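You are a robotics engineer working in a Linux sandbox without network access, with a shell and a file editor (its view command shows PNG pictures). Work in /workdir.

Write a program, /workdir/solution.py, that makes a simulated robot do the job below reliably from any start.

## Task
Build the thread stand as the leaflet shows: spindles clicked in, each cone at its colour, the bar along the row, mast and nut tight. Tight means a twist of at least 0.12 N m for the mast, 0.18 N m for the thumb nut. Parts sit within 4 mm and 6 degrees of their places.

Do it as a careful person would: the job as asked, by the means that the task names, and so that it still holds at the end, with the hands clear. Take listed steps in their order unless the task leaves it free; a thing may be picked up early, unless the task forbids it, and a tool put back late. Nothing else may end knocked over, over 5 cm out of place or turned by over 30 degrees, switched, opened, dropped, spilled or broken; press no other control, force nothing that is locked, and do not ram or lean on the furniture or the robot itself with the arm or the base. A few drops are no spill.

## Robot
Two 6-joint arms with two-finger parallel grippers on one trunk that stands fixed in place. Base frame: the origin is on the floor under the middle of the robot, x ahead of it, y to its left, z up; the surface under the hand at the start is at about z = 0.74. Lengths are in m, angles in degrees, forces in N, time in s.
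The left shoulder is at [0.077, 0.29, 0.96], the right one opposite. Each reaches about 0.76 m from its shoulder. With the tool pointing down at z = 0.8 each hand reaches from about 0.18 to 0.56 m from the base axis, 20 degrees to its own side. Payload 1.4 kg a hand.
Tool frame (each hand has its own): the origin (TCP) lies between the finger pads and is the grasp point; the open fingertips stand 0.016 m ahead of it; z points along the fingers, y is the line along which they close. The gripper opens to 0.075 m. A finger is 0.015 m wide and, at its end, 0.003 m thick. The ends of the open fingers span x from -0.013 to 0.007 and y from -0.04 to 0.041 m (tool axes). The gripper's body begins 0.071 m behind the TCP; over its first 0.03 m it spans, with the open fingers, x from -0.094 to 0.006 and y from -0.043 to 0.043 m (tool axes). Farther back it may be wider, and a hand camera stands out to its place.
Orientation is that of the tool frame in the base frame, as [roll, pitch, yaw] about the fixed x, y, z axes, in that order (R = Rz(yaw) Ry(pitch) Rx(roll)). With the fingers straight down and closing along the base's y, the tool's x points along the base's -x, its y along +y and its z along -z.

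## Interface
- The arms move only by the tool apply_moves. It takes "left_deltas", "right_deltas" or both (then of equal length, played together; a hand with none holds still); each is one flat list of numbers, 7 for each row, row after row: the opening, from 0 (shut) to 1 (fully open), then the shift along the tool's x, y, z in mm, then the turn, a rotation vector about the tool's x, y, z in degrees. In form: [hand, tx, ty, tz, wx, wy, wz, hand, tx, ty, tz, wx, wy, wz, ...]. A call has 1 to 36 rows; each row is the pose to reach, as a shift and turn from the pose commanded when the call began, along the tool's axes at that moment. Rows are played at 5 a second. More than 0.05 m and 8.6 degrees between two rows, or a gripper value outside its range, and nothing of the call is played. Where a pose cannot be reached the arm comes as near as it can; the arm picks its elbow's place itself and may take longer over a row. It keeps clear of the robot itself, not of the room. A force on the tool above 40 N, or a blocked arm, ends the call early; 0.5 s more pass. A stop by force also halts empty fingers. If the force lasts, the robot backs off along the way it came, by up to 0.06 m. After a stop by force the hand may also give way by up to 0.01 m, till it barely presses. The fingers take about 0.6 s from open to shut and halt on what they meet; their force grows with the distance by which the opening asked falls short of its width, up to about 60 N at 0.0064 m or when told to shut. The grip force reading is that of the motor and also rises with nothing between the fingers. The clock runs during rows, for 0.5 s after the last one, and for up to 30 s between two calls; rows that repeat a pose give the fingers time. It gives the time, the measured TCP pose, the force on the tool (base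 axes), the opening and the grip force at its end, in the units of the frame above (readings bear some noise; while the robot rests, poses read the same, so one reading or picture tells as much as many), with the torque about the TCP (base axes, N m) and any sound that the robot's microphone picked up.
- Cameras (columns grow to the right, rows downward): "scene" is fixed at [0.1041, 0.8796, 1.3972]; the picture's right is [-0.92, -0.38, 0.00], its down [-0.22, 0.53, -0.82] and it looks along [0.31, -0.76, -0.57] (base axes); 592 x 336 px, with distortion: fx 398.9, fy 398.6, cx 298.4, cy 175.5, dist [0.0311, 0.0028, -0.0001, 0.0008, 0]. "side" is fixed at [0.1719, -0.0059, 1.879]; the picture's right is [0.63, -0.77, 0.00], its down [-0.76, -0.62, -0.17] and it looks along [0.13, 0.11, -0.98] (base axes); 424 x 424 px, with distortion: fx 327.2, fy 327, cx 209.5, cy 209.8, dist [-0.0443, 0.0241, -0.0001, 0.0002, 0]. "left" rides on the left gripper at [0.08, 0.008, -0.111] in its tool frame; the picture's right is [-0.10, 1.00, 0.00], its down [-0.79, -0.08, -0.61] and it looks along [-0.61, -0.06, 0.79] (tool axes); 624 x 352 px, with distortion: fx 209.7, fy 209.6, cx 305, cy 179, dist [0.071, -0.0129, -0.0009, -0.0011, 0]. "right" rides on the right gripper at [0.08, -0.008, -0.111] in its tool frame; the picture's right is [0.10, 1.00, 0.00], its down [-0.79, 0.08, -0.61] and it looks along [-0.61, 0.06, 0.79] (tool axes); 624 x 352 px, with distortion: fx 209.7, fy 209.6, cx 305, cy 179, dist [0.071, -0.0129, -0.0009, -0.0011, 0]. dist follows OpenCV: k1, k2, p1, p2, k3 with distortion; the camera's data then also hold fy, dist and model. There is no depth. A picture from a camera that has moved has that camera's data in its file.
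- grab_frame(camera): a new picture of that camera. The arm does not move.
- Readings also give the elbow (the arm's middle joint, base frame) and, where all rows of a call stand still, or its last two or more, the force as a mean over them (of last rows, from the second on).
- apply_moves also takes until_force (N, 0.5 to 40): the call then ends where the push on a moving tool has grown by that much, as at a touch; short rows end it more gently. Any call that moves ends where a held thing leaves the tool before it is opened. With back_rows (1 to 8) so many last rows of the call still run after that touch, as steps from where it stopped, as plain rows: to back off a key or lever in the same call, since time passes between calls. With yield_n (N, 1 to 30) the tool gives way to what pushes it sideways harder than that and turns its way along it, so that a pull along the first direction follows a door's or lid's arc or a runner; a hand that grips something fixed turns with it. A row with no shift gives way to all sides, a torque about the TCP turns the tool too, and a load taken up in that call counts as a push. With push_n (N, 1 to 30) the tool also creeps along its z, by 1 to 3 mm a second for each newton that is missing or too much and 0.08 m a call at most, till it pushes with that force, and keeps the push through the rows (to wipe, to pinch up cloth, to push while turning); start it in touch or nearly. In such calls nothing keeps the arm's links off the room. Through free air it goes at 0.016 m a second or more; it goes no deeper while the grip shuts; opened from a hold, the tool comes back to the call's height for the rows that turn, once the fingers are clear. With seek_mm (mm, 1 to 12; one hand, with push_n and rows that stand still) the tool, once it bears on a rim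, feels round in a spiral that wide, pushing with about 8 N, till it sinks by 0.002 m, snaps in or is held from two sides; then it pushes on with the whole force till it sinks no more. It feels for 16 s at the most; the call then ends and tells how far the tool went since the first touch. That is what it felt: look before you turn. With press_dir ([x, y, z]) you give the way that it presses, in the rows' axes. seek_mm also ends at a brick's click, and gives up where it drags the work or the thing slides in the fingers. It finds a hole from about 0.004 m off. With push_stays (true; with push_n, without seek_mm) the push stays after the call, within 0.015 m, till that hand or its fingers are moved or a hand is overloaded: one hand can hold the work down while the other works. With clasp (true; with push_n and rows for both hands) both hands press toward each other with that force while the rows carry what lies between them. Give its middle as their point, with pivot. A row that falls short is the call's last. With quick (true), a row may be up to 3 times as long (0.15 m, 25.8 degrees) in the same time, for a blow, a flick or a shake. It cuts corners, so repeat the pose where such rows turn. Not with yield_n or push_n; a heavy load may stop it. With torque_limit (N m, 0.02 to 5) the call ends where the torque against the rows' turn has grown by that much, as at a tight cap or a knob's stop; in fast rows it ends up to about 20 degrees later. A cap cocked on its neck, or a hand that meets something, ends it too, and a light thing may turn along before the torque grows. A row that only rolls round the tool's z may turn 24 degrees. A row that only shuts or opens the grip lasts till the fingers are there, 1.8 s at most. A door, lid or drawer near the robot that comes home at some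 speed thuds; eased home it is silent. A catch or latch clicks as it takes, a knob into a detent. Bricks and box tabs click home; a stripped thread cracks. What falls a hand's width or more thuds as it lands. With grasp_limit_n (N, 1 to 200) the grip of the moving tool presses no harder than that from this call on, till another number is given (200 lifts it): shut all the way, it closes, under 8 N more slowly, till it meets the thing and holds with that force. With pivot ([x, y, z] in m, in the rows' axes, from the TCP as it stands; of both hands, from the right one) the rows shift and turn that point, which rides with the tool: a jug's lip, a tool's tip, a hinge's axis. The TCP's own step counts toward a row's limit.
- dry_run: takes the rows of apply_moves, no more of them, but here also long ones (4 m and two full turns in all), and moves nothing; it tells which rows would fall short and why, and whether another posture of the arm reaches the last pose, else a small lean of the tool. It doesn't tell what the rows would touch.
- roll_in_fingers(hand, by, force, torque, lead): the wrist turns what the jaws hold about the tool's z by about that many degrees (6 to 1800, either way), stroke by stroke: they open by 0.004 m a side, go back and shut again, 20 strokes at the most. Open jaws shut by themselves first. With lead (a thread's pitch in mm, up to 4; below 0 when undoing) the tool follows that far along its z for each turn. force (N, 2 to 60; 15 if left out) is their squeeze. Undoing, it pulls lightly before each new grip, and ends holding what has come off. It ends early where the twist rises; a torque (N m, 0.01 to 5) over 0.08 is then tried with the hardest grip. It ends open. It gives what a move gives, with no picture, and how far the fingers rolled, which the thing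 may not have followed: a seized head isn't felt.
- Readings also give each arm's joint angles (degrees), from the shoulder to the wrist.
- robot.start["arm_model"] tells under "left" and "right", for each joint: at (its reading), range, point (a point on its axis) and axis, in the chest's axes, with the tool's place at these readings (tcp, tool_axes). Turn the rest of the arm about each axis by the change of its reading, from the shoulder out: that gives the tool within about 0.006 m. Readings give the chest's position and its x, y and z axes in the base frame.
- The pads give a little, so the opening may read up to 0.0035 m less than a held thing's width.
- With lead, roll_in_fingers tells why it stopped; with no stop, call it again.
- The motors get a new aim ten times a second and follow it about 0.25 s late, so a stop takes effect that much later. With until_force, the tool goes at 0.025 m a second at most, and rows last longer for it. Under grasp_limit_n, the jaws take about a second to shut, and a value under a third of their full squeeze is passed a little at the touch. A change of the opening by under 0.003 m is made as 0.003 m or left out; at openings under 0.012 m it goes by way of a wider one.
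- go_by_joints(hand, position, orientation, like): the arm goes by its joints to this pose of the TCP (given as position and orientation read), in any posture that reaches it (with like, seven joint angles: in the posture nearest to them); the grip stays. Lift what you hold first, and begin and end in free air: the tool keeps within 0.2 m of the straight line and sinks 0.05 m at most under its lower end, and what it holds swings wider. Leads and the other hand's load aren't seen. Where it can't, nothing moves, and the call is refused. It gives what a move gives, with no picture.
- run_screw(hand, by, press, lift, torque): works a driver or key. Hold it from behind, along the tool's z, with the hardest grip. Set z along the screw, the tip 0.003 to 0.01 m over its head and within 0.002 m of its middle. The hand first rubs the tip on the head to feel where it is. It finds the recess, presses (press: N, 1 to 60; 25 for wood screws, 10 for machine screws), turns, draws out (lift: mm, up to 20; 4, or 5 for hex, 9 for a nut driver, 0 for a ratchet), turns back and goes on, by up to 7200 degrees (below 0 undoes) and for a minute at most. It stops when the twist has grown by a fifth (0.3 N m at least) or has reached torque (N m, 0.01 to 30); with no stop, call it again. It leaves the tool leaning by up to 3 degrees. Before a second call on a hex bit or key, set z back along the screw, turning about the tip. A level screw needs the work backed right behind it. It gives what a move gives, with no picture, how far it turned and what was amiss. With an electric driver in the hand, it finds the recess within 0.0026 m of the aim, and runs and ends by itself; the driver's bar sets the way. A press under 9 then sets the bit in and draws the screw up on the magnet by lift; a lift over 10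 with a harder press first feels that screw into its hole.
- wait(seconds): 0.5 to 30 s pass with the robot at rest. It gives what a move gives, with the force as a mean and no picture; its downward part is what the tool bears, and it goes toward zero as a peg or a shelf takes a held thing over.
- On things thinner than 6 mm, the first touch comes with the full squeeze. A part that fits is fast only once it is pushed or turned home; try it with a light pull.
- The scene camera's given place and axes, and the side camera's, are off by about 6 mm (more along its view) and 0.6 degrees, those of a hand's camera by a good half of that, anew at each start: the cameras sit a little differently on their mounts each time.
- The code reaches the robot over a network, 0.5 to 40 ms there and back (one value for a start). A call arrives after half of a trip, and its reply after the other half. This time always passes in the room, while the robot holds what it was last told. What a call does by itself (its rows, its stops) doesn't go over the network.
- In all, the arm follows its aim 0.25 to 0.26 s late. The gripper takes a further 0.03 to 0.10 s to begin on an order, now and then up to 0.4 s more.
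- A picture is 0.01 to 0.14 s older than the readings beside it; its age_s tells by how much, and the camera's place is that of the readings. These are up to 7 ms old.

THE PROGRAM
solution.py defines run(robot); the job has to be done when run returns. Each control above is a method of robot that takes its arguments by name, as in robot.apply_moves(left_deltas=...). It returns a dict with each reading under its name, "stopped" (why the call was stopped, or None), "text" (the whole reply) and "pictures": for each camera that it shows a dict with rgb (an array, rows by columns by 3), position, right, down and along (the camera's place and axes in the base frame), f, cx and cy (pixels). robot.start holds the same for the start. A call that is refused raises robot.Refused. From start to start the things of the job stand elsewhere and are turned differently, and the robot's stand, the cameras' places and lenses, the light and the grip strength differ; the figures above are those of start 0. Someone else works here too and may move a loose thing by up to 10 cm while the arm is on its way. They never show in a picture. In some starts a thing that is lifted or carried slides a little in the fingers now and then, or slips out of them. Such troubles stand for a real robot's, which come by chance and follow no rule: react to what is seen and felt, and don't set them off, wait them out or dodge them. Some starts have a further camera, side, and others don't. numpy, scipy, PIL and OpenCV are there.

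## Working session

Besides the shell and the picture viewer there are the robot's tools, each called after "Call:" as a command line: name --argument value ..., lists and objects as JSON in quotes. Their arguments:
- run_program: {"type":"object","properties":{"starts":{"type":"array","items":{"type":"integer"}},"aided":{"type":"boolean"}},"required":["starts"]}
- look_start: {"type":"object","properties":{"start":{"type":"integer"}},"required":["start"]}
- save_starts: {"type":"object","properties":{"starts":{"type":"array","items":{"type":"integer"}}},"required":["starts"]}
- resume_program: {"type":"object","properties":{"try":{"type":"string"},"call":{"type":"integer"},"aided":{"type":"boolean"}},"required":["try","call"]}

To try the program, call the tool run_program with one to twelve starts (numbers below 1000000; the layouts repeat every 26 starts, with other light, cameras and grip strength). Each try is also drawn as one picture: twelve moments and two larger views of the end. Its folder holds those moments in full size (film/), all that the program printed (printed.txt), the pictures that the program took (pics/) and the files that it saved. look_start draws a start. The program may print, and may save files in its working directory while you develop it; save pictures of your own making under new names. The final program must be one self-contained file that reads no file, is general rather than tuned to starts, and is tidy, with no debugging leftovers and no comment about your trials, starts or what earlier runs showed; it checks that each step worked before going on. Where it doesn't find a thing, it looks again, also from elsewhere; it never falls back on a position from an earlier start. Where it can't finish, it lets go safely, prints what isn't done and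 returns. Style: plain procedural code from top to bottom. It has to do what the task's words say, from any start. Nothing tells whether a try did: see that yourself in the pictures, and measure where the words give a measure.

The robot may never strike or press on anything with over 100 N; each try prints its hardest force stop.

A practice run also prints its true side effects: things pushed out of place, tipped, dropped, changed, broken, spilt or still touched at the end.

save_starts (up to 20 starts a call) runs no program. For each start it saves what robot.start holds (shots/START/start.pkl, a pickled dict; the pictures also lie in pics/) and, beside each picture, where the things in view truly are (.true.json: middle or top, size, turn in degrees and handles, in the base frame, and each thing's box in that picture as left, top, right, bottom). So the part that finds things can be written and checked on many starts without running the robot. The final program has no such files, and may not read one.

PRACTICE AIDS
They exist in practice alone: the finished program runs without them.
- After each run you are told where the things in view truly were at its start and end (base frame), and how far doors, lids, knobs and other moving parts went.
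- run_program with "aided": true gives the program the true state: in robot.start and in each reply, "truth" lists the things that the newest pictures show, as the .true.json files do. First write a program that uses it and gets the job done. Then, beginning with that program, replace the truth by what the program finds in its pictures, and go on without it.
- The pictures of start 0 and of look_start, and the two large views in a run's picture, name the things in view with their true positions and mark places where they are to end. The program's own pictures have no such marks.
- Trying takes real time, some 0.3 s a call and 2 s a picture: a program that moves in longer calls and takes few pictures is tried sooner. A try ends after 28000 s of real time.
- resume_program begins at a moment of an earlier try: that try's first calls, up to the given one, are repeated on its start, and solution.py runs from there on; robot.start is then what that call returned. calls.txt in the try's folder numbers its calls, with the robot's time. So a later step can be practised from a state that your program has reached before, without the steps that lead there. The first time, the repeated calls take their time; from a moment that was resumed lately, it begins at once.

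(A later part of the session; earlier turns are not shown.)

```bash
cd /workdir; cat src/c_motion.py src/d_room.py
```

```text
# ---------------------------------------------------------------- motion

FRICTION = np.array([0.55, 0.45, 1.12, 1.45, 1.05, 0.95]) * DEG
FRICTION_PER_SAG = np.array([0, 1.23, 0, 0, 0, 0])
BIAS = np.array([0, -0.2, -0.17, 0, 0, 0]) * DEG
STIFFNESS = np.array([80, 80, 80, 18, 18, 18.0])


def note(reply):
    for arm in world.arms:
        take_readings(arm, reply)
    world.heard += [sound for sound in ('snap', 'click') if sound in reply['text'].partition('heard')[2]]
    world.clock = reply['clock']  # DEV
    dev_reply(reply)  # DEV


def resync(arm):
    """Makes the commanded pose the measured one."""
    p, R, _, _ = chain(arm, arm.q)
    aim = arm.q.copy()
    try:
        note(world.robot.go_by_joints(
            hand=arm.name, position=p.tolist(), like=np.insert(aim / DEG, 2, 0).tolist(),
            orientation=Rotation.from_matrix(R).as_euler('xyz', degrees=True).tolist()))
        arm.aim = aim
    except world.robot.Refused as refusal:
        print(f'the {arm.name} arm keeps its aim: {refusal}')


def play(arm, commands, **limits):
    """Sends joint commands as rows of tool moves, with the fingers at arm.opening."""
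    commands = np.vstack([arm.aim, commands])
    p, R, _, _ = chain(arm, commands)
    counts = np.maximum(np.linalg.norm(np.diff(p, axis=0), axis=1) / 0.046,
                        np.linalg.norm(turn_between(R[:-1], R[1:]), axis=1) / (8.2 * DEG)).astype(int) + 1
    commands = np.vstack([np.linspace(a, b, n + 1)[1:] for a, b, n in zip(commands, commands[1:], counts)])
    for part in np.array_split(commands, (len(commands) + 35) // 36):
        p0, R0, _, _ = chain(arm, arm.aim)
        p, R, _, _ = chain(arm, part)
        rows = np.c_[np.full(len(part), np.clip(arm.opening / WIDEST, 0, 1)), (p - p0) @ R0 / MM,
                     Rotation.from_matrix(R0.T @ R).as_rotvec(degrees=True)]
        reply = world.robot.apply_moves(**{arm.name + '_deltas': rows.ravel().tolist()}, **limits)
        note(reply)
        arm.aim = part[-1]
        if reply['stopped'] or 'out of reach' in reply['text']:
            arm.aim = arm.q.copy() if reply['stopped'] else arm.aim
            resync(arm)
            raise Setback(reply['stopped'] or f'the {arm.name} arm fell short')


def leads(arm, q):
    """How far the command has to be from each joint to move it down, and to move it up."""
    friction = FRICTION + FRICTION_PER_SAG * np.abs(sag(arm, q))
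    return BIAS - friction + arm.lag[0], BIAS + friction + arm.lag[1]


def at_ease(arm, q):
    """The command under which the arm rests at q without pressing on anything."""
    return q + np.mean(leads(arm, q), axis=0)


def yield_under(arm, q, force):
    """How far the joints' springs have to be wound for the tool to exert this force."""
    p, _, axes, points = chain(arm, q)
    return force @ jacobian(p, axes, points)[..., :3, :] / STIFFNESS


def glide(arm, path, force=np.zeros(3), free=True, hold=2):
    """Follows a joint path with the command leading by each joint's friction, which free moves keep learning."""
    path = np.atleast_2d(path)
    steps = np.diff(np.vstack([arm.q, path]), axis=0)
    moving = np.abs(steps).sum(0) > 0.05 * DEG
    down, up = leads(arm, path)
    wound = yield_under(arm, path, force)
    commands = path + wound + np.where(moving, np.where(steps > 0, up, down), (down + up) / 2)
    play(arm, [commands[0] - steps[0], *commands] + [commands[-1]] * hold + [at_ease(arm, path[-1]) + wound[-1]])
    if free:
        joints = np.flatnonzero(moving)
        arm.lag[(steps[-1, joints] > 0).astype(int), joints] += 0.3 * (path[-1] - arm.q)[joints]
        arm.lag = np.clip(arm.lag, -0.8 * DEG, 0.8 * DEG)


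def follow(arm, place, R, **how):
    """Takes the tool through a row of nearby poses."""
    path, ok = solve(arm, place, R, arm.q)
    if not ok.all():
        raise Setback(f'the way is beyond the reach of the {arm.name} arm')
    glide(arm, path, **how)


def slide(arm, place, R, step=6 * MM, **how):
    """Moves the tool along a straight line."""
    p0, R0 = tool_pose(arm)
    swing = turn_between(R0, R)
    count = int(max(np.linalg.norm(place - p0), 0.1 * np.linalg.norm(swing)) / step) + 1
    share = np.linspace(0, 1, count + 1)[1:, None]
    follow(arm, p0 + (place - p0) * share, turn(swing * share) @ R0, **how)


def settle_at(arm, place, R, tolerance=1.2 * MM, step=6 * MM):
    """Slides to a pose in free air, and again while the readings are off."""
    for _ in range(4):
        slide(arm, place, R, step)
        if np.linalg.norm(tool_pose(arm)[0] - place) < tolerance:
            break


def nudge(arm, change):
    """Moves single joints by a little while friction holds the others, and learns how much lead that takes."""
    goal, sense = arm.q + change, np.sign(change)
    ways = (change > 0).astype(int), np.arange(6)
    down, up = leads(arm, arm.q)
    resting = at_ease(arm, goal)
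    play(arm, [resting + sense * ((up - down) / 2 + arm.knack[ways])] * 4 + [resting])
    short = sense * (goal - arm.q)
    stuck = short > 0.7 * np.abs(change)
    arm.knack[ways] += np.clip(0.4 * short, np.where(stuck, 0.07, -0.15) * DEG, 0.15 * DEG)
    arm.knack = np.clip(arm.knack, -0.8 * DEG, 0.8 * DEG)


def set_fingers(arm, opening, force=200):
    arm.opening = opening
    play(arm, [at_ease(arm, arm.q)] * (4 if force == 200 else 8), grasp_limit_n=force)


def move_through(arm, postures):
    """Goes from posture to posture, easing in and out of each."""
    path = []
    for a, b in zip([arm.q] + postures, postures):
        p, R, _, _ = chain(arm, np.linspace(a, b, 9))
        count = int(max(np.linalg.norm(np.diff(p, axis=0), axis=1).sum() / 0.028,
                        np.linalg.norm(turn_between(R[:-1], R[1:]), axis=1).sum() / (5 * DEG),
                        np.abs(b - a).max() / (5 * DEG))) + 2
        share = np.linspace(0, 1, count + 1)[1:, None]
        path.append(a + (b - a) * (share - 0.08 * np.sin(2 * np.pi * share)))
    glide(arm, np.vstack(path))


# ---------------------------------------------------------------- the things and the room they take

SEATS = np.array([[-140, 5.2, 0], [-56, 5.2, 0], [56, 5.2, 0], [140, 5.2, 0]]) * MM
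MIDDLE = np.array([0, 5.2, 0]) * MM
COLOURS = ['yellow', 'orange', 'teal', 'purple']


def solid(corners):
    corners = np.array(corners, float) * MM
    planes = np.unique(ConvexHull(corners).equations.round(7), axis=0)
    return SimpleNamespace(planes=planes, low=corners.min(0), high=corners.max(0))


def drum(r0, r1, z0, z1, x=0, y=0):
    return solid([(x + r * np.cos(a), y + r * np.sin(a), z)
                  for r, z in ((r0, z0), (r1, z1)) for a in np.arange(12) * 30 * DEG])


def block(x0, x1, y0, y1, z0, z1):
    return solid([(x, y, z) for x in (x0, x1) for y in (y0, y1) for z in (z0, z1)])


def finger(side, levels):
    return solid([(x, side * y, z) for z, back, thickness in levels for x in (6, back) for y in (0, thickness)])


def beads(a, b, radius, count):
    return np.c_[np.linspace(a, b, count), np.full(count, radius)] * MM


SOLIDS = {
    'base': [block(-180, 180, -50, 50, 0, 13)] + [drum(12, 12, 13, 28.5, x, 5.2) for x in (-140, -56, 0, 56, 140)],
    'rack': [block(-115, 115, -30, 30, 0, 22)],
    'rest': [block(-101, 101, -20, 20, 0, 12)],
    'spindle': [drum(3.5, 3.5, 0, 99), drum(6.3, 6.3, 13, 15)],
    'mast': [drum(3.5, 3.5, 0, 11), drum(9.8, 9.8, 11, 18), drum(6, 6, 18, 185), drum(10.5, 10.5, 185, 211),
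             drum(3, 3, 211, 230)],
    'dish': [drum(33, 33, 0, 4), drum(10, 10, 4, 15)],
    'adapter': [drum(18, 15, 0, 42)],
    'cone': [drum(30.5, 25, 8, 103), drum(18, 14.3, 0, 113)],
    'bar': [block(-158, 158, -9, 9, 0, 8)],
    'nut': [drum(7, 7, 0, 5), drum(12.2, 12.2, 5, 16)],
    'leaflet': [solid([(x, y, z) for x in (-220, 220) for y, z in ((0, 0), (110, 280), (300, 280), (300, 0))])],
    'zone': [block(0, 600, -900, 900, 0, 250), block(-250, 0, -900, 900, 0, 125)],
    'trunk': [block(-100, 150, -430, 430, 54, 114), block(-100, 150, -170, 170, 0, 54), block(-90, 30, -40, 40, 0, 1200),
              drum(42, 48, 114, 320, 62, 300), drum(42, 48, 114, 320, 62, -300)],
    'palm': [block(-96, 7, -43, 43, -86, -56), drum(29, 29, -240, -86, -44), block(-44, 106, -16, 16, -140, -112)],
    **{name: [finger(side, [(16, -6, 3), (-20, -41, 15)]), finger(side, [(-20, -41, 15), (-58, -96, 29)])]
       for name, side in (('finger+', 1), ('finger-', -1))}}
LOAD_BEADS = {
    'spindle': beads((0, 0, 6), (0, 0, 95), 7, 9),
    'mast': beads((0, 0, 9), (0, 0, 222), 10, 15),
    'dish': np.vstack([beads((x, -y, 4), (x, y, 4), 9, 4) for x, y in ((-22, 13), (-8, 24), (8, 24), (22, 13))]),
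    'adapter': beads((0, 0, 12), (0, 0, 30), 20, 2),
    'cone': beads((0, 0, 22), (0, 0, 88), 33, 4),
    'bar': beads((-152, 0, 4), (152, 0, 4), 11, 21),
    'nut': beads((0, 0, 9), (0, 0, 9), 13, 1)}
FINGER_BEADS = np.vstack([beads((6 - r, r, z), (back + r, r, z), r, count) for z, back, r, count in (
    (14, -7, 2, 3), (9, -12, 2.5, 3), (2, -18, 3.5, 3), (-6, -26, 5, 3), (-15, -36, 6.5, 3), (-25, -48, 9, 3),
    (-36, -63, 12, 3), (-50, -88, 14.5, 4))])
HAND_BEADS = np.vstack([beads((-81, y, -71), (-8, y, -71), 16, 5) for y in (-28, 0, 28)] + [
    beads((-83, -25, -96), (-83, 25, -96), 16, 3), beads((-44, 0, -105), (-44, 0, -200), 33, 5),
    beads((0, 0, -124), (70, 0, -124), 13, 5), beads((90, 0, -124), (90, 0, -124), 22, 1)])
# What the controller keeps off the robot's body: the fully open hand with a margin.
GUARD_BEADS = np.vstack([beads(a, b, 15, count) * [1, side, 1, 1] for side in (1, -1) for a, b, count in (
    ((5, 40, 14), (5, 45, -11), 3), ((5, 45, -11), (5, 62, -57), 4), ((-8, 40, 14), (-92, 62, -57), 9),
    ((5, 62, -57), (-92, 62, -57), 6), ((5, 62, -70), (-92, 62, -70), 6))] + [beads((0, 0, -124), (87, 0, -124), 31, 5)])


def make_thing(kind, place, R=np.eye(3), parent=None, colour=None):
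    """A thing has its pose in its parent's axes: those of the room, of another thing or of an arm's tool."""
    return SimpleNamespace(kind=kind, colour=colour, parent=parent, place=np.array(place, float), R=R,
                           pivot=np.zeros(3), slack=np.zeros(6), bias=np.zeros(1),
                           seat=None, spot=None, tries=0, dips=0, entered=False, fast=False, home=False)


def lever(point, axes):
    """The twists of shifts along these axes and of turns about them through a point."""
    return np.block([[axes, np.cross(point, axes.T).T], [np.zeros((3, 3)), axes]])


def frame(thing, stances=None):
    """A thing's place and axes in the room, and for each adjustable vector the twists by which it moves the thing."""
    if thing is None:
        return np.zeros(3), np.eye(3), []
    if hasattr(thing, 'stance'):
        stance = stances[thing.name] if stances else thing.stance
        p, R, axes, points = chain(thing, stance.q + stance.play + thing.zero + sag(thing, stance.q))
        joints = np.vstack([np.cross(points + thing.shift, axes).T, axes.T])
        return p + thing.shift, R, [(stance.play, joints), (thing.zero, joints), (thing.shift, np.eye(6, 3))]
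    p, R, levers = frame(thing.parent, stances)
    pivot = p + R @ (thing.place + thing.R @ thing.pivot)
    R = R @ thing.R
    turned = R @ turn(thing.slack[3:])
    return pivot + R @ thing.slack[:3] - turned @ thing.pivot, turned, levers + [(thing.slack, lever(pivot, R))]


def place_of(thing):
    return frame(thing)[0]


def yaw_of(R):
    return np.arctan2(R[1, 0] - R[0, 1], R[0, 0] + R[1, 1])


def posed(yaw, tilt):
    """The axes of a thing whose top leans toward a heading by a tilt."""
    return turn(np.multiply.outer(yaw, UP)) @ turn([0, tilt, 0])


def lies(thing):
    return thing.parent is None and thing.R[2, 2] < 0.7


def put(thing, place, R, parent=None):
    """Sets a thing's pose, given in the room's axes, and what carries it from now on."""
    p0, R0, _ = frame(parent)
    thing.parent, thing.place, thing.R = parent, R0.T @ (place - p0), R0.T @ R
    thing.slack[:] = 0


def things_of(kind):
    return [thing for thing in world.things if thing.kind == kind]


def forget(thing):
    world.things = [other for other in world.things if other is not thing]


def other_arm(arm):
    return world.arms[arm is world.arms[0]]


def arm_beads(arm, q, width, load=None):
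    """Spheres that cover the hand, its load and the arm, the upper arm last: centres (n, m, 3) and radii (m)."""
    p, R, _, points = chain(arm, q + arm.zero + sag(arm, q))
    p, points = p + arm.shift, points + arm.shift
    jaw = FINGER_BEADS + [0, width / 2, 0, 0]
    local = [jaw, jaw * [1, -1, 1, 1], HAND_BEADS]
    if load is not None:
        (p_load, R_load, _), (p_tool, R_tool, _) = frame(load), frame(arm)
        own = LOAD_BEADS[load.kind]
        local.append(np.c_[(own[:, :3] @ R_load.T + p_load - p_tool) @ R_tool, own[:, 3]])
    local = np.vstack(local)
    centres, radii = [p[:, None] + local[:, :3] @ np.swapaxes(R, 1, 2)], [local[:, 3]]
    wrist = p + R @ [-0.044, 0, -0.166]
    for a, b, radius, count in ((wrist, wrist + 1.6 * (points[:, 4] - wrist), 0.036, 3),
                                (points[:, 4], points[:, 3], 0.042, 3), (points[:, 3], points[:, 2], 0.045, 7),
                                (points[:, 2], points[:, 1], 0.045, 6)):
        centres.append(np.linspace(a, b, count, axis=1))
        radii.append(np.full(count, radius))
    return np.concatenate(centres, 1), np.concatenate(radii)


def gaps_to(thing, centres, radii):
    """How far each sphere is from a thing, up to 0.05 m."""
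    p, R, _ = frame(thing)
    gaps = np.full(centres.shape[:-1], 0.05)
    radii = np.broadcast_to(radii, gaps.shape)
    solids = SOLIDS[thing.kind]
    low, high = np.min([s.low for s in solids], 0), np.max([s.high for s in solids], 0)
    middle, half = p + R @ (low + high) / 2, np.abs(R) @ (high - low) / 2 + 0.04
    near = np.abs(centres[..., 2] - middle[2]) < half[2] + radii
    near[near] = (np.abs(centres[near] - middle) < half + radii[near][:, None]).all(1)
    local = (centres[near] - p) @ R
    gaps[near] = np.min([(local @ s.planes[:, :3].T + s.planes[:, 3]).max(1) for s in solids], 0) - radii[near]
    return gaps


def clearance(arm, q, width, load=None, ignore=(), mind_other=True):
    """The smallest gap between the arm and anything else, for each of these postures."""
    centres, radii = arm_beads(arm, q, width, load)
    upper = centres[:, -6:]
    gaps = np.full(centres.shape[:2], 0.05)
    if mind_other:
        other = other_arm(arm)
        theirs, their_radii = arm_beads(other, other.q[None], other.width, other.load)
        distance, index = cKDTree(theirs[0]).query(centres, distance_upper_bound=0.17)
        gaps = np.minimum(gaps, distance - np.append(their_radii, 0)[index] - radii - 0.025)
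    gaps, centres, radii = np.minimum(gaps[:, :-6], gaps[:, -6:].min(1, keepdims=True)), centres[:, :-6], radii[:-6]
    gaps = np.minimum(gaps, centres[..., 2] - radii - TABLE + 10 * MM * (radii < 4 * MM))
    gaps = np.minimum(gaps, gaps_to(world.trunk, centres, radii + 4 * MM))
    for thing in world.things:
        if thing is not arm.load and not any(thing is skipped for skipped in ignore):
            gaps = np.minimum(gaps, gaps_to(thing, centres, radii))
    camera = centres[:, 2 * len(FINGER_BEADS) + len(HAND_BEADS) - 1, None]
    p, R, _, _ = chain(arm, q)
    guarded = gaps_to(world.trunk, p[:, None] + GUARD_BEADS[:, :3] @ np.swapaxes(R, 1, 2), GUARD_BEADS[:, 3])
    return np.min([gaps.min(1), guarded.min(1), np.linalg.norm(upper - camera, axis=2).min(1) - 0.08], 0)


def bearing(arm, place):
    """The heading from the arm's foot to a place."""
    return np.arctan2(place[..., 1] - arm.point[0, 1], place[..., 0] - arm.point[0, 0])


def wrist_is_safe(q):
    return np.abs(q[..., 4] - 90 * DEG) < 70 * DEG


def find_route(arm, goal, width, margin):
    """The shortest chain of postures to the goal that keeps a margin, checked lazily on a random roadmap."""
    ends = np.array([arm.q, goal])
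    p, R = tool_pose(arm, ends)
    draw = world.random.uniform
    count = 160
    heading = draw(bearing(arm, p).min() - 0.4, bearing(arm, p).max() + 0.4, count)
    spots = arm.point[0] + np.c_[np.cos(heading), np.sin(heading), np.zeros(count)] * draw(0.22, 0.58, (count, 1))
    spots[:, 2] = draw(0.9, 1.17, count)
    axes = facing(heading + draw(-0.9, 0.9, count), draw(0.1, 1.0, count))
    side = np.arange(count // 2) % 2
    spots[:len(side)] = p[side] + draw([-0.06, -0.06, 0], [0.06, 0.06, 0.16], (len(side), 3))
    axes[:len(side)] = turn(draw(-0.25, 0.25, (len(side), 3))) @ R[side]
    nodes, ok = solve(arm, spots, axes)
    nodes = nodes[ok & wrist_is_safe(nodes)]
    nodes = np.vstack([ends, nodes[clearance(arm, nodes, width, arm.load) > margin]])
    lengths = np.linalg.norm((nodes[:, None] - nodes) * [0.5, 0.5, 0.35, 0.22, 0.22, 0.15], axis=2)
    costs = lengths + 0.08
    end_gaps = clearance(arm, ends, width, arm.load)
    proven = set()
    for _ in range(250):
        total, before = dijkstra(costs, indices=0, return_predecessors=True)
        if not np.isfinite(total[1]):
            break
        route = [1]
        while route[0] != 0:
            route.insert(0, before[route[0]])
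        for a, b in zip(route, route[1:]):
            if (a, b) not in proven:
                path = np.linspace(nodes[a], nodes[b], int(lengths[a, b] / 0.008) + 3)
                away = np.linalg.norm(tool_pose(arm, path)[0][:, None] - p, axis=2)
                needed = np.minimum(margin, (end_gaps - 2 * MM + 0.15 * away).min(1))
                if (clearance(arm, path, width, arm.load) < needed).any():
                    costs[a, b] = costs[b, a] = 0
                    break
                proven.add((a, b))
        else:
            return list(nodes[route[1:]])
    return None


def travel(arm, goal, opening=None):
    """Goes to a posture round everything that is known."""
    arm.opening = arm.opening if opening is None else opening
    for margin in (0.028, 0.02, 0.013, 0.008):
        route = find_route(arm, goal, max(arm.width, arm.opening), margin)
        if route:
            return move_through(arm, route)
    raise Setback(f'the {arm.name} arm finds no free way')


def park(arm):
    """Takes the arm up and out to its own side."""
    side = np.sign(arm.point[0, 1])
    goal, _ = solve(arm, np.array([0.2, 0.58 * side, 1.09]), facing(60 * DEG * side, 25 * DEG))
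    if np.abs(goal - arm.q).max() > 5 * DEG:
        travel(arm, goal)
        resync(arm)
```

```bash
cd /workdir; cat src/e_sight.py src/f_find.py
```

```text
# ---------------------------------------------------------------- pictures, and fitting outlines to them

PLAY = np.array([0.15, 0.05, 0.05, 0.08, 0.2, 0.2]) * DEG
FINGER_EDGE = np.array([(-37.4, 1.3, -20), (-7.1, -0.1, 14.2), (4.6, 0.3, 16.2), (5.7, 2.6, 15.7), (5.8, 7.5, -11.8),
                        (5.9, 17, -35)]) * MM

# How red, green and blue step up from outside an edge to inside it; all zero where either way is possible.
STEPS = {'any': (0, 0, 0), 'dark': (-0.35, -0.35, -0.3), 'bright': (0.3, 0.3, 0.4), 'plate': (1, 0, -0.3),
         'wood': (1, 0, -0.8), 'brass': (0.6, 0.4, -1), 'yellow': (0.5, 0.5, -1), 'orange': (1, -0.5, -0.5),
         'teal': (-1, 0.5, 0.5), 'purple': (0.5, -1.2, 0.7)}
LABEL_STEPS = [(0.2, 0.2, -1), (0.5, -0.2, -0.8), (-1, 0, 0), (0, -1, 0)]

# Flat rectangles: step, middle x and y, half length, half width, height.
RECTANGLES = {
    'base': [(STEPS['plate'], 0, 0, 179.2, 49.6, 13)] + [
        (step, x, -39.3, 17.85, 6.85, 13) for step, x in zip(LABEL_STEPS, (-140, -56, 56, 140))],
    'rack': [(STEPS['wood'], 0, 0, 115, 30, 22)],
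    'bar': [(STEPS['bright'], 0, 0, 158, 9, 8)]}
# Round bodies: step, radius and height below, radius and height above, which ends show, middle x and y.
ROUNDS = {
    'base': [('dark', 3.85, 28.5, 3.85, 28.5, 'both', x, 5.2) for x in (-140, -56, 0, 56, 140)],
    'bar': [('dark', 3.5, 8, 3.5, 8, 'both', 0, 0)] + [('dark', 2, 8.5, 2, 8.5, 'both', x, 0) for x in (-140, -56, 56, 140)],
    'spindle': [('any', 3.5, 18, 3.5, 96.5, 'top', 0, 0), ('any', 6.3, 15, 6.3, 15, 'both', 0, 0),
                ('any', 3.6, 0.3, 3.6, 10, 'foot', 0, 0)],
    'mast': [('dark', 10.5, 185, 10.5, 211, 'both', 0, 0), ('any', 6, 24, 6, 180, '', 0, 0),
             ('any', 3, 215, 3, 229.5, 'top', 0, 0), ('any', 9.8, 11, 9.8, 17.8, 'both', 0, 0),
             ('any', 3.5, 0.3, 3.5, 9.5, 'foot', 0, 0)],
    'dish': [('dark', 33, 0, 33, 4, 'both', 0, 0)],
    'adapter': [('any', 17.5, 0, 14.5, 42, 'both', 0, 0), ('dark', 4, 42, 4, 42, 'both', 0, 0)],
    'cone': [('colour', 30.5, 8, 25, 103, 'both', 0, 0), ('dark', 12.3, 113, 12.3, 113, 'both', 0, 0)],
    'nut': [('brass', 12.2, 5, 12.2, 16, 'both', 0, 0), ('brass', 7, 0, 7, 4, 'foot', 0, 0), ('dark', 2.8, 16, 2.8, 16, 'both', 0, 0)]}


def mount_camera(arm):
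    picture = world.robot.start['pictures'][arm.name]
    p, R, _, _ = chain(arm, arm.q)
    left, _, right = np.linalg.svd(np.array([picture['right'], picture['down'], picture['along']]).T)
    arm.camera = make_thing('camera', R.T @ (picture['position'] - p), R.T @ left @ right, arm)
    arm.focal = np.array([picture['f'], picture.get('fy', picture['f'])])
    arm.centre = np.array([picture['cx'], picture['cy']])
    arm.dist = np.array(picture.get('dist', np.zeros(5)))
    arm.gain = np.ones(3) / 150


def stances_now():
    return {arm.name: arm.stance for arm in world.arms}


def look(arm):
    reply = world.robot.grab_frame(camera=arm.name)
    view = SimpleNamespace(arm=arm, rgb=reply['pictures'][arm.name]['rgb'], stances=stances_now())
    dev_look(view, reply)  # DEV
    return view


def image_of(view):
    """The picture with the light and the colour cast evened out."""
    return (view.rgb * view.arm.gain).astype(np.float32)


def project(arm, points):
    """Pixels of points given in the camera's axes."""
    x, y = np.moveaxis(points[..., :2] / np.maximum(points[..., 2:], 0.2 * np.linalg.norm(points, axis=-1, keepdims=True)), -1, 0)
    k1, k2, p1, p2, _ = arm.dist
    r2 = np.minimum(x * x + y * y, 3.5)
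    k = 1 + k1 * r2 + k2 * r2 * r2
    return np.stack([x * k + 2 * p1 * x * y + p2 * (r2 + 2 * x * x),
                     y * k + p1 * (r2 + 2 * y * y) + 2 * p2 * x * y], -1) * arm.focal + arm.centre


def sample(image, pixels):
    return cv2.remap(image, pixels.astype(np.float32), None, cv2.INTER_LINEAR, borderMode=cv2.BORDER_REPLICATE)


def edge_piece(points, inside, step, eye):
    """Resamples a polyline every few pixels: rows of point, direction, a point inside the shape, colour step, weight."""
    along = np.r_[0, np.cumsum(np.linalg.norm(np.diff(unit(points - eye), axis=0), axis=1))]
    count = int(np.clip(along[-1] / 0.016, 2, 36))
    at = (np.arange(count) + 0.5)[:, None] / count * along[-1] + [-1e-4, 1e-4]
    before, after = np.stack([np.interp(at.T, along, column) for column in points.T], -1)
    return np.hstack([(before + after) / 2, unit(after - before), np.tile([*inside, *step, 1 / (1 + 0.1 * count)], (count, 1))])


def outline(thing, eye):
    """The edges that a thing shows to an eye, both in the thing's own axes."""
    pieces = []
    if thing.kind.startswith('finger'):
        edge = FINGER_EDGE * [1, 1 if thing.kind == 'finger+' else -1, 1]
        pieces += [edge_piece(edge[i:i + 2], edge[[0, 2, 5]].mean(0), STEPS['dark'], eye) for i in range(5)]
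    for step, *size in RECTANGLES.get(thing.kind, []):
        x, y, length, width, z = np.array(size) * MM
        corners = [x, y, z] + np.array([[-1, -1, 0], [1, -1, 0], [1, 1, 0], [-1, 1, 0], [-1, -1, 0]]) * [length, width, 0]
        pieces += [edge_piece(np.linspace(a, b, 12), (x, y, z), step, eye) for a, b in zip(corners, corners[1:])]
    for step, r0, z0, r1, z1, ends, x, y in ROUNDS.get(thing.kind, []):
        step = STEPS[thing.colour if step == 'colour' else step]
        r0, z0, r1, z1, x, y = np.array([r0, z0, r1, z1, x, y]) * MM
        heading = np.arctan2(eye[1] - y, eye[0] - x)
        radius_at_eye = r0 + (r1 - r0) * (eye[2] - z0) / max(z1 - z0, MM)
        half = np.arccos(np.clip(radius_at_eye / np.hypot(eye[0] - x, eye[1] - y), -0.95, 0.95))
        near, far = heading + np.linspace(-half, half, 17), heading + np.linspace(half, 2 * np.pi - half, 17)
        foot, top = (np.c_[x + r * np.cos(a), y + r * np.sin(a), np.full(17, z)] for r, z, a in (
            (r0, z0, near if eye[2] > z0 else far), (r1, z1, far if eye[2] > z1 else near)))
        lines = [foot] * (ends in ('foot', 'both')) + [top] * (ends in ('top', 'both'))
        if z1 - z0 > 5 * MM:
            lines += [np.linspace([x + r0 * np.cos(a), y + r0 * np.sin(a), z0],
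                                  [x + r1 * np.cos(a), y + r1 * np.sin(a), z1], 12) for a in near[[0, -1]]]
        pieces += [edge_piece(line, (x, y, (z0 + z1) / 2), step, eye) for line in lines]
    return np.vstack(pieces)


def fingers_of(arm, width):
    return [make_thing(kind, [0, side * width / 2, 0], parent=arm) for kind, side in (('finger+', 1), ('finger-', -1))]


def screens(arm, stances):
    """All that may stand in the way of this arm's camera, with its pose at these stances."""
    things = [thing for thing in world.things if thing.kind not in ('zone', 'leaflet')]
    things += [world.trunk, make_thing('palm', np.zeros(3), parent=other_arm(arm))]
    for each in world.arms:
        things += fingers_of(each, stances[each.name].width)
    return [(thing, *frame(thing, stances)[:2]) for thing in things]


def hidden(points, eye, blockers, owner=None):
    """Which points cannot be seen from the eye; the thing that they belong to counts a little smaller."""
    covered = np.zeros(len(points), bool)
    stop = 1 - 6 * MM / np.linalg.norm(points - eye, axis=1)
    for thing, p, R in blockers:
        origin, rays = (eye - p) @ R, (points - eye) @ R
        margin = -0.8 * MM if thing is owner else 1.2 * MM
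        for shape in SOLIDS[thing.kind]:
            rate = rays @ shape.planes[:, :3].T + 1e-12
            crossing = (margin - shape.planes[:, 3] - shape.planes[:, :3] @ origin) / rate
            covered |= np.where(rate < 0, crossing, 0).max(1) < np.minimum(np.where(rate > 0, crossing, 1).min(1), stop)
    return covered


def visible_edges(view, thing, blockers):
    """A thing's edges in a picture: pixel, outward normal, colour step, and how twists shift them along the normal."""
    eye, axes, camera_levers = frame(view.arm.camera, view.stances)
    p, R, levers = frame(thing, view.stances)
    edges = outline(thing, (eye - p) @ R)
    points = edges[:, :3] @ R.T + p
    seen = (points - eye) @ axes
    pixels = project(view.arm, seen)
    ok = (pixels > 3).all(1) & (pixels < np.array(view.rgb.shape[1::-1]) - 4).all(1) & (seen[:, 2] > 0.03)
    if not thing.kind.startswith('finger'):
        ok[ok] = ~hidden(points[ok], eye, blockers, thing)
    edges, points, seen, pixels = edges[ok], points[ok], seen[ok], pixels[ok]
    slopes = (project(view.arm, seen[:, None] + 1e-5 * axes) - pixels[:, None]) / 1e-5
    normals = unit(np.einsum('nk,nkp->np', edges[:, 3:6] @ R.T, slopes))[:, ::-1] * [1, -1]
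    pull = np.einsum('nkp,np->nk', slopes, normals)
    outward = np.sign((pull * ((edges[:, :3] - edges[:, 6:9]) @ R.T)).sum(1))[:, None]
    pull = pull * outward
    return SimpleNamespace(view=view, thing=thing, pixels=pixels, normals=normals * outward, steps=edges[:, 9:12],
                           weights=edges[:, 12], plain=ok.sum() > min(30, len(ok) / 3), rows=np.c_[pull, np.cross(points, pull)],
                           levers=levers + [(vector, -twists) for vector, twists in camera_levers])


def contrast(change, steps):
    signed = np.einsum('nsc,nc->ns', change, steps)
    return np.where(steps.any(1)[:, None], signed, 0.6 * np.linalg.norm(change, axis=2))


def nearest_edges(image, edges, reach):
    """How far along its normal each edge truly lies, and how sure that is."""
    places = np.arange(-reach - 1.5, reach + 1.51, 0.5)
    line = edges.pixels[:, None] + edges.normals[:, None] * places[:, None]
    across = edges.normals[:, None, ::-1] * [0.8, -0.8]
    colours = (sample(image, line - across) + sample(image, line) + sample(image, line + across)) / 3
    strength = contrast((colours[:, :-4] + colours[:, 1:-3] - colours[:, 3:-1] - colours[:, 4:]) / 2, edges.steps)
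    middle = strength[:, 1:-1]
    peak = (middle >= strength[:, :-2]) & (middle > strength[:, 2:])
    best = np.argmax(peak * np.sqrt(np.clip(middle, 0, 0.4)) * (1 - 0.5 * (places[3:-3] / reach) ** 2), axis=1)
    row = np.arange(len(best))
    a, b, c = (strength[row, best + k] for k in range(3))
    offset = places[3:-3][best] + 0.25 * (c - a) / np.maximum(2 * b - a - c, 1e-6)
    sureness = peak[row, best] * np.clip((b - 0.02) / 0.06, 0, 1)
    return np.where(sureness > 0, offset, 0), sureness


def best_shift(image, group, reach):
    """The shift in the picture that lays these edges on the most contrast."""
    pixels, normals, steps = (np.vstack([getattr(edges, name) for edges in group]) for name in ('pixels', 'normals', 'steps'))
    stride, gap = (1, 1.2) if reach < 20 else (2, 2)
    shifts = np.mgrid[-reach:reach + 1:stride, -reach:reach + 1:stride].reshape(2, -1).T
    moved = pixels[:, None] + shifts
    change = sample(image, moved - gap * normals[:, None]) - sample(image, moved + gap * normals[:, None])
    score = np.sqrt(np.clip(contrast(change, steps) - 0.02, 0, 0.25)).sum(0)
    return shifts[np.argmax(score * (1 - 0.12 * (shifts ** 2).sum(1) / reach ** 2))]


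def root_of(thing):
    return root_of(thing.parent) if hasattr(thing.parent, 'kind') else thing


def fit(sightings, free, reaches=(12, 4, 2.5, 1.5, 1.5)):
    """Adjusts the free vectors, each given with its doubt, till the things' outlines lie on the pictures' edges.

    sightings are pairs of a view and the things to look for in it. A reach over 6 pixels shifts whole outlines.
    Returns the edges, each with how well the picture bears it out.
    """
    if len(reaches) > 3 or len(free) > 1: dev_snapshot('fit', sightings, free, reaches)  # DEV
    free = list({id(vector): (vector, doubt) for vector, doubt in free}.values())
    ends = np.cumsum([0] + [len(vector) for vector, _ in free])
    columns = {id(vector): slice(a, b) for (vector, _), a, b in zip(free, ends, ends[1:])}
    firmness = 1 / np.concatenate([np.broadcast_to(doubt, len(vector)) for vector, doubt in free]) ** 2
    images = [image_of(view) for view, _ in sightings]
    for reach in reaches:
        found = []
        for (view, things), image in zip(sightings, images):
            blockers = screens(view.arm, view.stances)
            seen = [edges for edges in (visible_edges(view, thing, blockers) for thing in things) if len(edges.pixels)]
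            shifts = {}
            for edges in seen:
                root = root_of(edges.thing)
                if reach <= 6:
                    edges.offset, edges.sureness = nearest_edges(image, edges, reach)
                    continue
                if id(root) not in shifts:
                    shifts[id(root)] = best_shift(image, [e for e in seen if root_of(e.thing) is root], reach)
                edges.offset, edges.sureness = edges.normals @ shifts[id(root)], np.full(len(edges.pixels), 0.03)
            found += seen
        if not found:
            return []
        for edges in found:
            edges.offset = edges.offset - edges.thing.bias[0]
            edges.slopes = np.zeros((len(edges.rows), ends[-1]))
            for vector, effect in [(v, edges.rows @ twists) for v, twists in edges.levers] + [(edges.thing.bias, 1.0)]:
                if id(vector) in columns:
                    edges.slopes[:, columns[id(vector)]] += effect
        slopes = np.vstack([edges.slopes for edges in found])
        offsets = np.concatenate([edges.offset for edges in found])
        sureness = np.concatenate([edges.sureness * edges.weights for edges in found])
        now = np.concatenate([vector for vector, _ in free])
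        change = np.zeros(len(now))
        for spread in np.array([2, 1, 0.5, 0.3, 0.3]) * reach:
            weighted = slopes.T * (sureness / 0.7 ** 2 / (1 + ((offsets - slopes @ change) / spread) ** 2))
            change = np.linalg.solve(weighted @ slopes + np.diag(firmness), weighted @ offsets - firmness * now)
        for vector, _ in free:
            vector += change[columns[id(vector)]]
    for edges in found:
        edges.borne = edges.sureness * (np.abs(edges.offset - edges.slopes @ change) < 0.8)
    return found


def support(found, thing, view=None):
    """The share of a thing's visible outline that the pictures bear out."""
    borne = [edges.borne for edges in found if edges.thing is thing and (view is None or edges.view is view)]
    return sum(b.sum() for b in borne) / (sum(len(b) for b in borne) + 6)


def best_support(found, thing, views):
    """The support for a thing in the best of these pictures; nan if it is hidden in all of them."""
    return max((support(found, thing, edges.view) for edges in found
                if edges.thing is thing and edges.plain and any(edges.view is view for view in views)), default=np.nan)


# ---------------------------------------------------------------- finding things on the table

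CELL = 3 * MM
GRID = np.stack(np.meshgrid(np.arange(0.12, 0.82, CELL), np.arange(-0.66, 0.72, CELL), indexing='ij'), -1)
TABLE_COLOUR = np.array([0.78, 0.89, 1.0])
# Each paint's redness and yellowness, their spread, and its least and greatest brightness.
PAINTS = {'table': (-0.038, -0.06, 0.04, 0.5, 1.7), 'grey': (0.002, 0.014, 0.04, 0.56, 3), 'dark': (0, 0, 0.06, 0, 0.62),
          'wood': (0.095, 0.16, 0.07, 0.3, 3), 'brass': (0.085, 0.25, 0.1, 0.3, 3), 'yellow': (0.085, 0.33, 0.11, 0.4, 3),
          'orange': (0.28, 0.29, 0.13, 0.4, 3), 'teal': (-0.27, -0.11, 0.14, 0.2, 3), 'purple': (0.125, -0.14, 0.09, 0.2, 3)}


def disc(inner, outer):
    return lambda x, y: (np.hypot(x, y) >= inner) & (np.hypot(x, y) <= outer)


def oblong(length, width, hollow=None, at=(0, 0)):
    def covers(x, y):
        beyond = np.maximum(np.abs(x - at[0]) - length, np.abs(y - at[1]) - width)
        return (beyond <= 0) & (beyond >= -(hollow or np.inf))
    return covers


# What shows where a thing stands: paint, height, region (mm), and how much it counts, below 0 for its absence.
STENCILS = {
    'base': [('grey', 12, oblong(172, 44), 1), ('grey', 12, oblong(200, 70, 14), -1)] + [
        (colour, 12, oblong(22, 10, at=(x, -39)), 1) for colour, x in zip(COLOURS, (-140, -56, 56, 140))],
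    'rack': [('wood', 22, oblong(113, 28), 1), ('wood', 4, oblong(113, 28), 1), ('wood', 22, oblong(127, 42, 10), -1),
             ('free', 0, oblong(135, 50, 14), 1)],
    'bar': [('grey', 8, oblong(156, 7), 2), ('grey', 8, oblong(170, 22, 10), -2), ('free', 0, oblong(170, 40, 12), 1)],
    'leaflet': [('grey', 4, oblong(210, 25, at=(0, 25)), 1), ('free', 0, oblong(210, 15, at=(0, 15)), -1),
                ('free', 0, oblong(210, 12, at=(0, -12)), 1)],
    'dish': [('dark', 4, disc(0, 31), 1), ('dark', 4, disc(36, 44), -1), ('free', 0, disc(38, 48), 1)],
    'adapter': [('grey', 42, disc(4, 13), 1), ('grey', 22, disc(0, 14), 1), ('grey', 4, disc(0, 16), 1),
                ('free', 0, disc(0, 14), -1), ('free', 0, disc(26, 36), 3)],
    'cone': [('colour', 22, disc(0, 27), 1), ('colour', 90, disc(14, 24), 1), ('free', 0, disc(38, 50), 0.5)],
    'nut': [('brass', 12, disc(3, 11), 1), ('brass', 4, disc(0, 10), 1), ('free', 0, disc(18, 28), 2)]}
OBLONG = ('base', 'rack', 'bar', 'leaflet')
# The heights at which a thing may stand, if not just on the table.
LIFTS = {'bar': (0, 14)}


def table_pixels(view, height):
    """Where the cells of the grid at a height lie in a picture, and how much that picture counts for each."""
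    eye, axes, _ = frame(view.arm.camera, view.stances)
    seen = (np.dstack([GRID, np.full(GRID.shape[:2], TABLE + height * MM)]) - eye) @ axes
    pixels = project(view.arm, seen).astype(np.float32)
    half = view.stances[view.arm.name].width / 2
    hand = np.array([(x, side * (y + half), z) for side in (1, -1) for x, y, z in (
        (0.009, 0.007, 0.02), (0.009, 0.036, -0.058), (-0.09, 0.036, -0.058))])
    mask = np.ones(view.rgb.shape[:2], np.float32)
    corners = project(view.arm, (hand - view.arm.camera.place) @ view.arm.camera.R)
    cv2.fillConvexPoly(mask, cv2.convexHull(np.vstack([corners, corners + [0, 300]]).astype(np.int32)), 0)
    return pixels, cv2.remap(mask, pixels, None, cv2.INTER_NEAREST) * (seen[..., 2] > 0.05) / (seen ** 2).sum(2)


def balance(arm, views):
    """Sets a camera's gains so that the table gets its standard colour."""
    middle = (np.abs(GRID - [0.42, 0]) < [0.2, 0.45]).all(2)
    colours = []
    for view in views:
        pixels, weight = table_pixels(view, 0)
        colours.append(sample(view.rgb, pixels)[middle & (weight > 0)].astype(float))
    colours = np.vstack(colours)
    hues = colours / (colours.sum(1, keepdims=True) + 1)
    arm.gain = TABLE_COLOUR / np.median(colours[np.abs(hues - np.median(hues, 0)).max(1) < 0.015], 0)


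def likeness(image, paint):
    redness, yellowness, spread, darkest, brightest = PAINTS[paint]
    r, g, b = np.moveaxis(cv2.GaussianBlur(image, (0, 0), 0.6), 2, 0)
    total, bright = r + g + b + 0.15, np.maximum(np.maximum(r, g), b)
    off = (((r - g) / total - redness) ** 2 + (((r + g) / 2 - b) / total - yellowness) ** 2) / spread ** 2
    return (np.exp(-off * off) * np.clip(np.minimum(bright - darkest, brightest - bright) / 0.12 + 0.5, 0, 1)).astype(np.float32)


def chart(views):
    """Maps of the table, by paint and height, of how far the pictures agree that the paint is there."""
    wanted = {(paint, height + lift) for kind, stencil in STENCILS.items() for name, height, _, _ in stencil
              for paint in (COLOURS if name == 'colour' else [name]) for lift in LIFTS.get(kind, [0]) if name != 'free'}
    heights = {height for _, height in wanted} | {0}
    sums = dict.fromkeys(wanted, 0)
    weights = dict.fromkeys(heights, 1.0)
    free = np.zeros(GRID.shape[:2])
    for view in views:
        image = image_of(view)
        paints = {paint: likeness(image, paint) for paint in PAINTS}
        for height in heights:
            pixels, weight = table_pixels(view, height)
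            weights[height] = weights[height] + weight
            for paint, _ in (key for key in wanted if key[1] == height):
                sums[paint, height] = sums[paint, height] + weight * sample(paints[paint], pixels)
            if height == 0:
                free = np.maximum(free, (weight > 0) * sample(paints['table'], pixels))
    return {'free': free, **{key: total / weights[key[1]] for key, total in sums.items()}}


def table_edges(free):
    """The lines that bound the largest patch of bare table."""
    bare = cv2.morphologyEx((free > 0.8).astype(np.uint8), cv2.MORPH_OPEN, np.ones((9, 9), np.uint8))
    _, labels = cv2.connectedComponents(bare)
    return ConvexHull(GRID[labels == np.bincount(labels[bare > 0]).argmax()]).equations


def inside_table(points):
    """How far points are from the table's nearest edge."""
    return -(points[..., :2] @ world.table[:, :2].T + world.table[:, 2]).max(-1)


def match(maps, kind, colour, lift):
    """For each cell, how well a thing of this kind fits there, and at which yaw."""
    reach, yaws = (74, np.arange(-180, 0, 3.0) * DEG) if kind in OBLONG else (17, np.zeros(1))
    x, y = np.mgrid[-reach:reach + 1, -reach:reach + 1] * CELL / MM
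    yaws = yaws[np.abs(yaws + 90 * DEG) < 46 * DEG] if kind in ('base', 'leaflet') else yaws
    scores = np.ones((len(yaws), *GRID.shape[:2]), np.float32)
    for score, yaw in zip(scores, yaws):
        for paint, height, region, weight in STENCILS[kind]:
            kernel = region(x * np.cos(yaw) + y * np.sin(yaw), y * np.cos(yaw) - x * np.sin(yaw)).astype(np.float32)
            shown = maps['free'] if paint == 'free' else maps[colour if paint == 'colour' else paint, height + lift]
            share = cv2.filter2D(shown.astype(np.float32), -1, kernel / kernel.sum(), borderType=cv2.BORDER_CONSTANT)
            score *= np.clip(share if weight > 0 else 1 - share, 0.03, 1) ** abs(weight)
    return scores.max(0) ** (1 / len(STENCILS[kind])), yaws[scores.argmax(0)]


def spot(maps, kind, colour=None, count=1, known=()):
    """The best fitting things of a kind that do not stand where known ones do, each with its score."""
    lifts = LIFTS.get(kind, [0])
    scores, yaws = np.swapaxes([match(maps, kind, colour, lift) for lift in lifts], 0, 1)
    cells = np.dstack([GRID, np.full(GRID.shape[:2], TABLE + 8 * MM)])
    found = []
    for thing in known:
        scores[:, gaps_to(thing, cells, np.array(0.0)) < 12 * MM] = 0
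    for _ in range(count):
        best = np.unravel_index(scores.argmax(), scores.shape)
        thing = make_thing(kind, [*GRID[best[1:]], TABLE + lifts[best[0]] * MM], posed(yaws[best], 0), colour=colour)
        thing.score = scores[best]
        scores[:, np.linalg.norm(GRID - GRID[best[1:]], axis=2) < 0.04] = 0
        found.append(thing)
    return found
```

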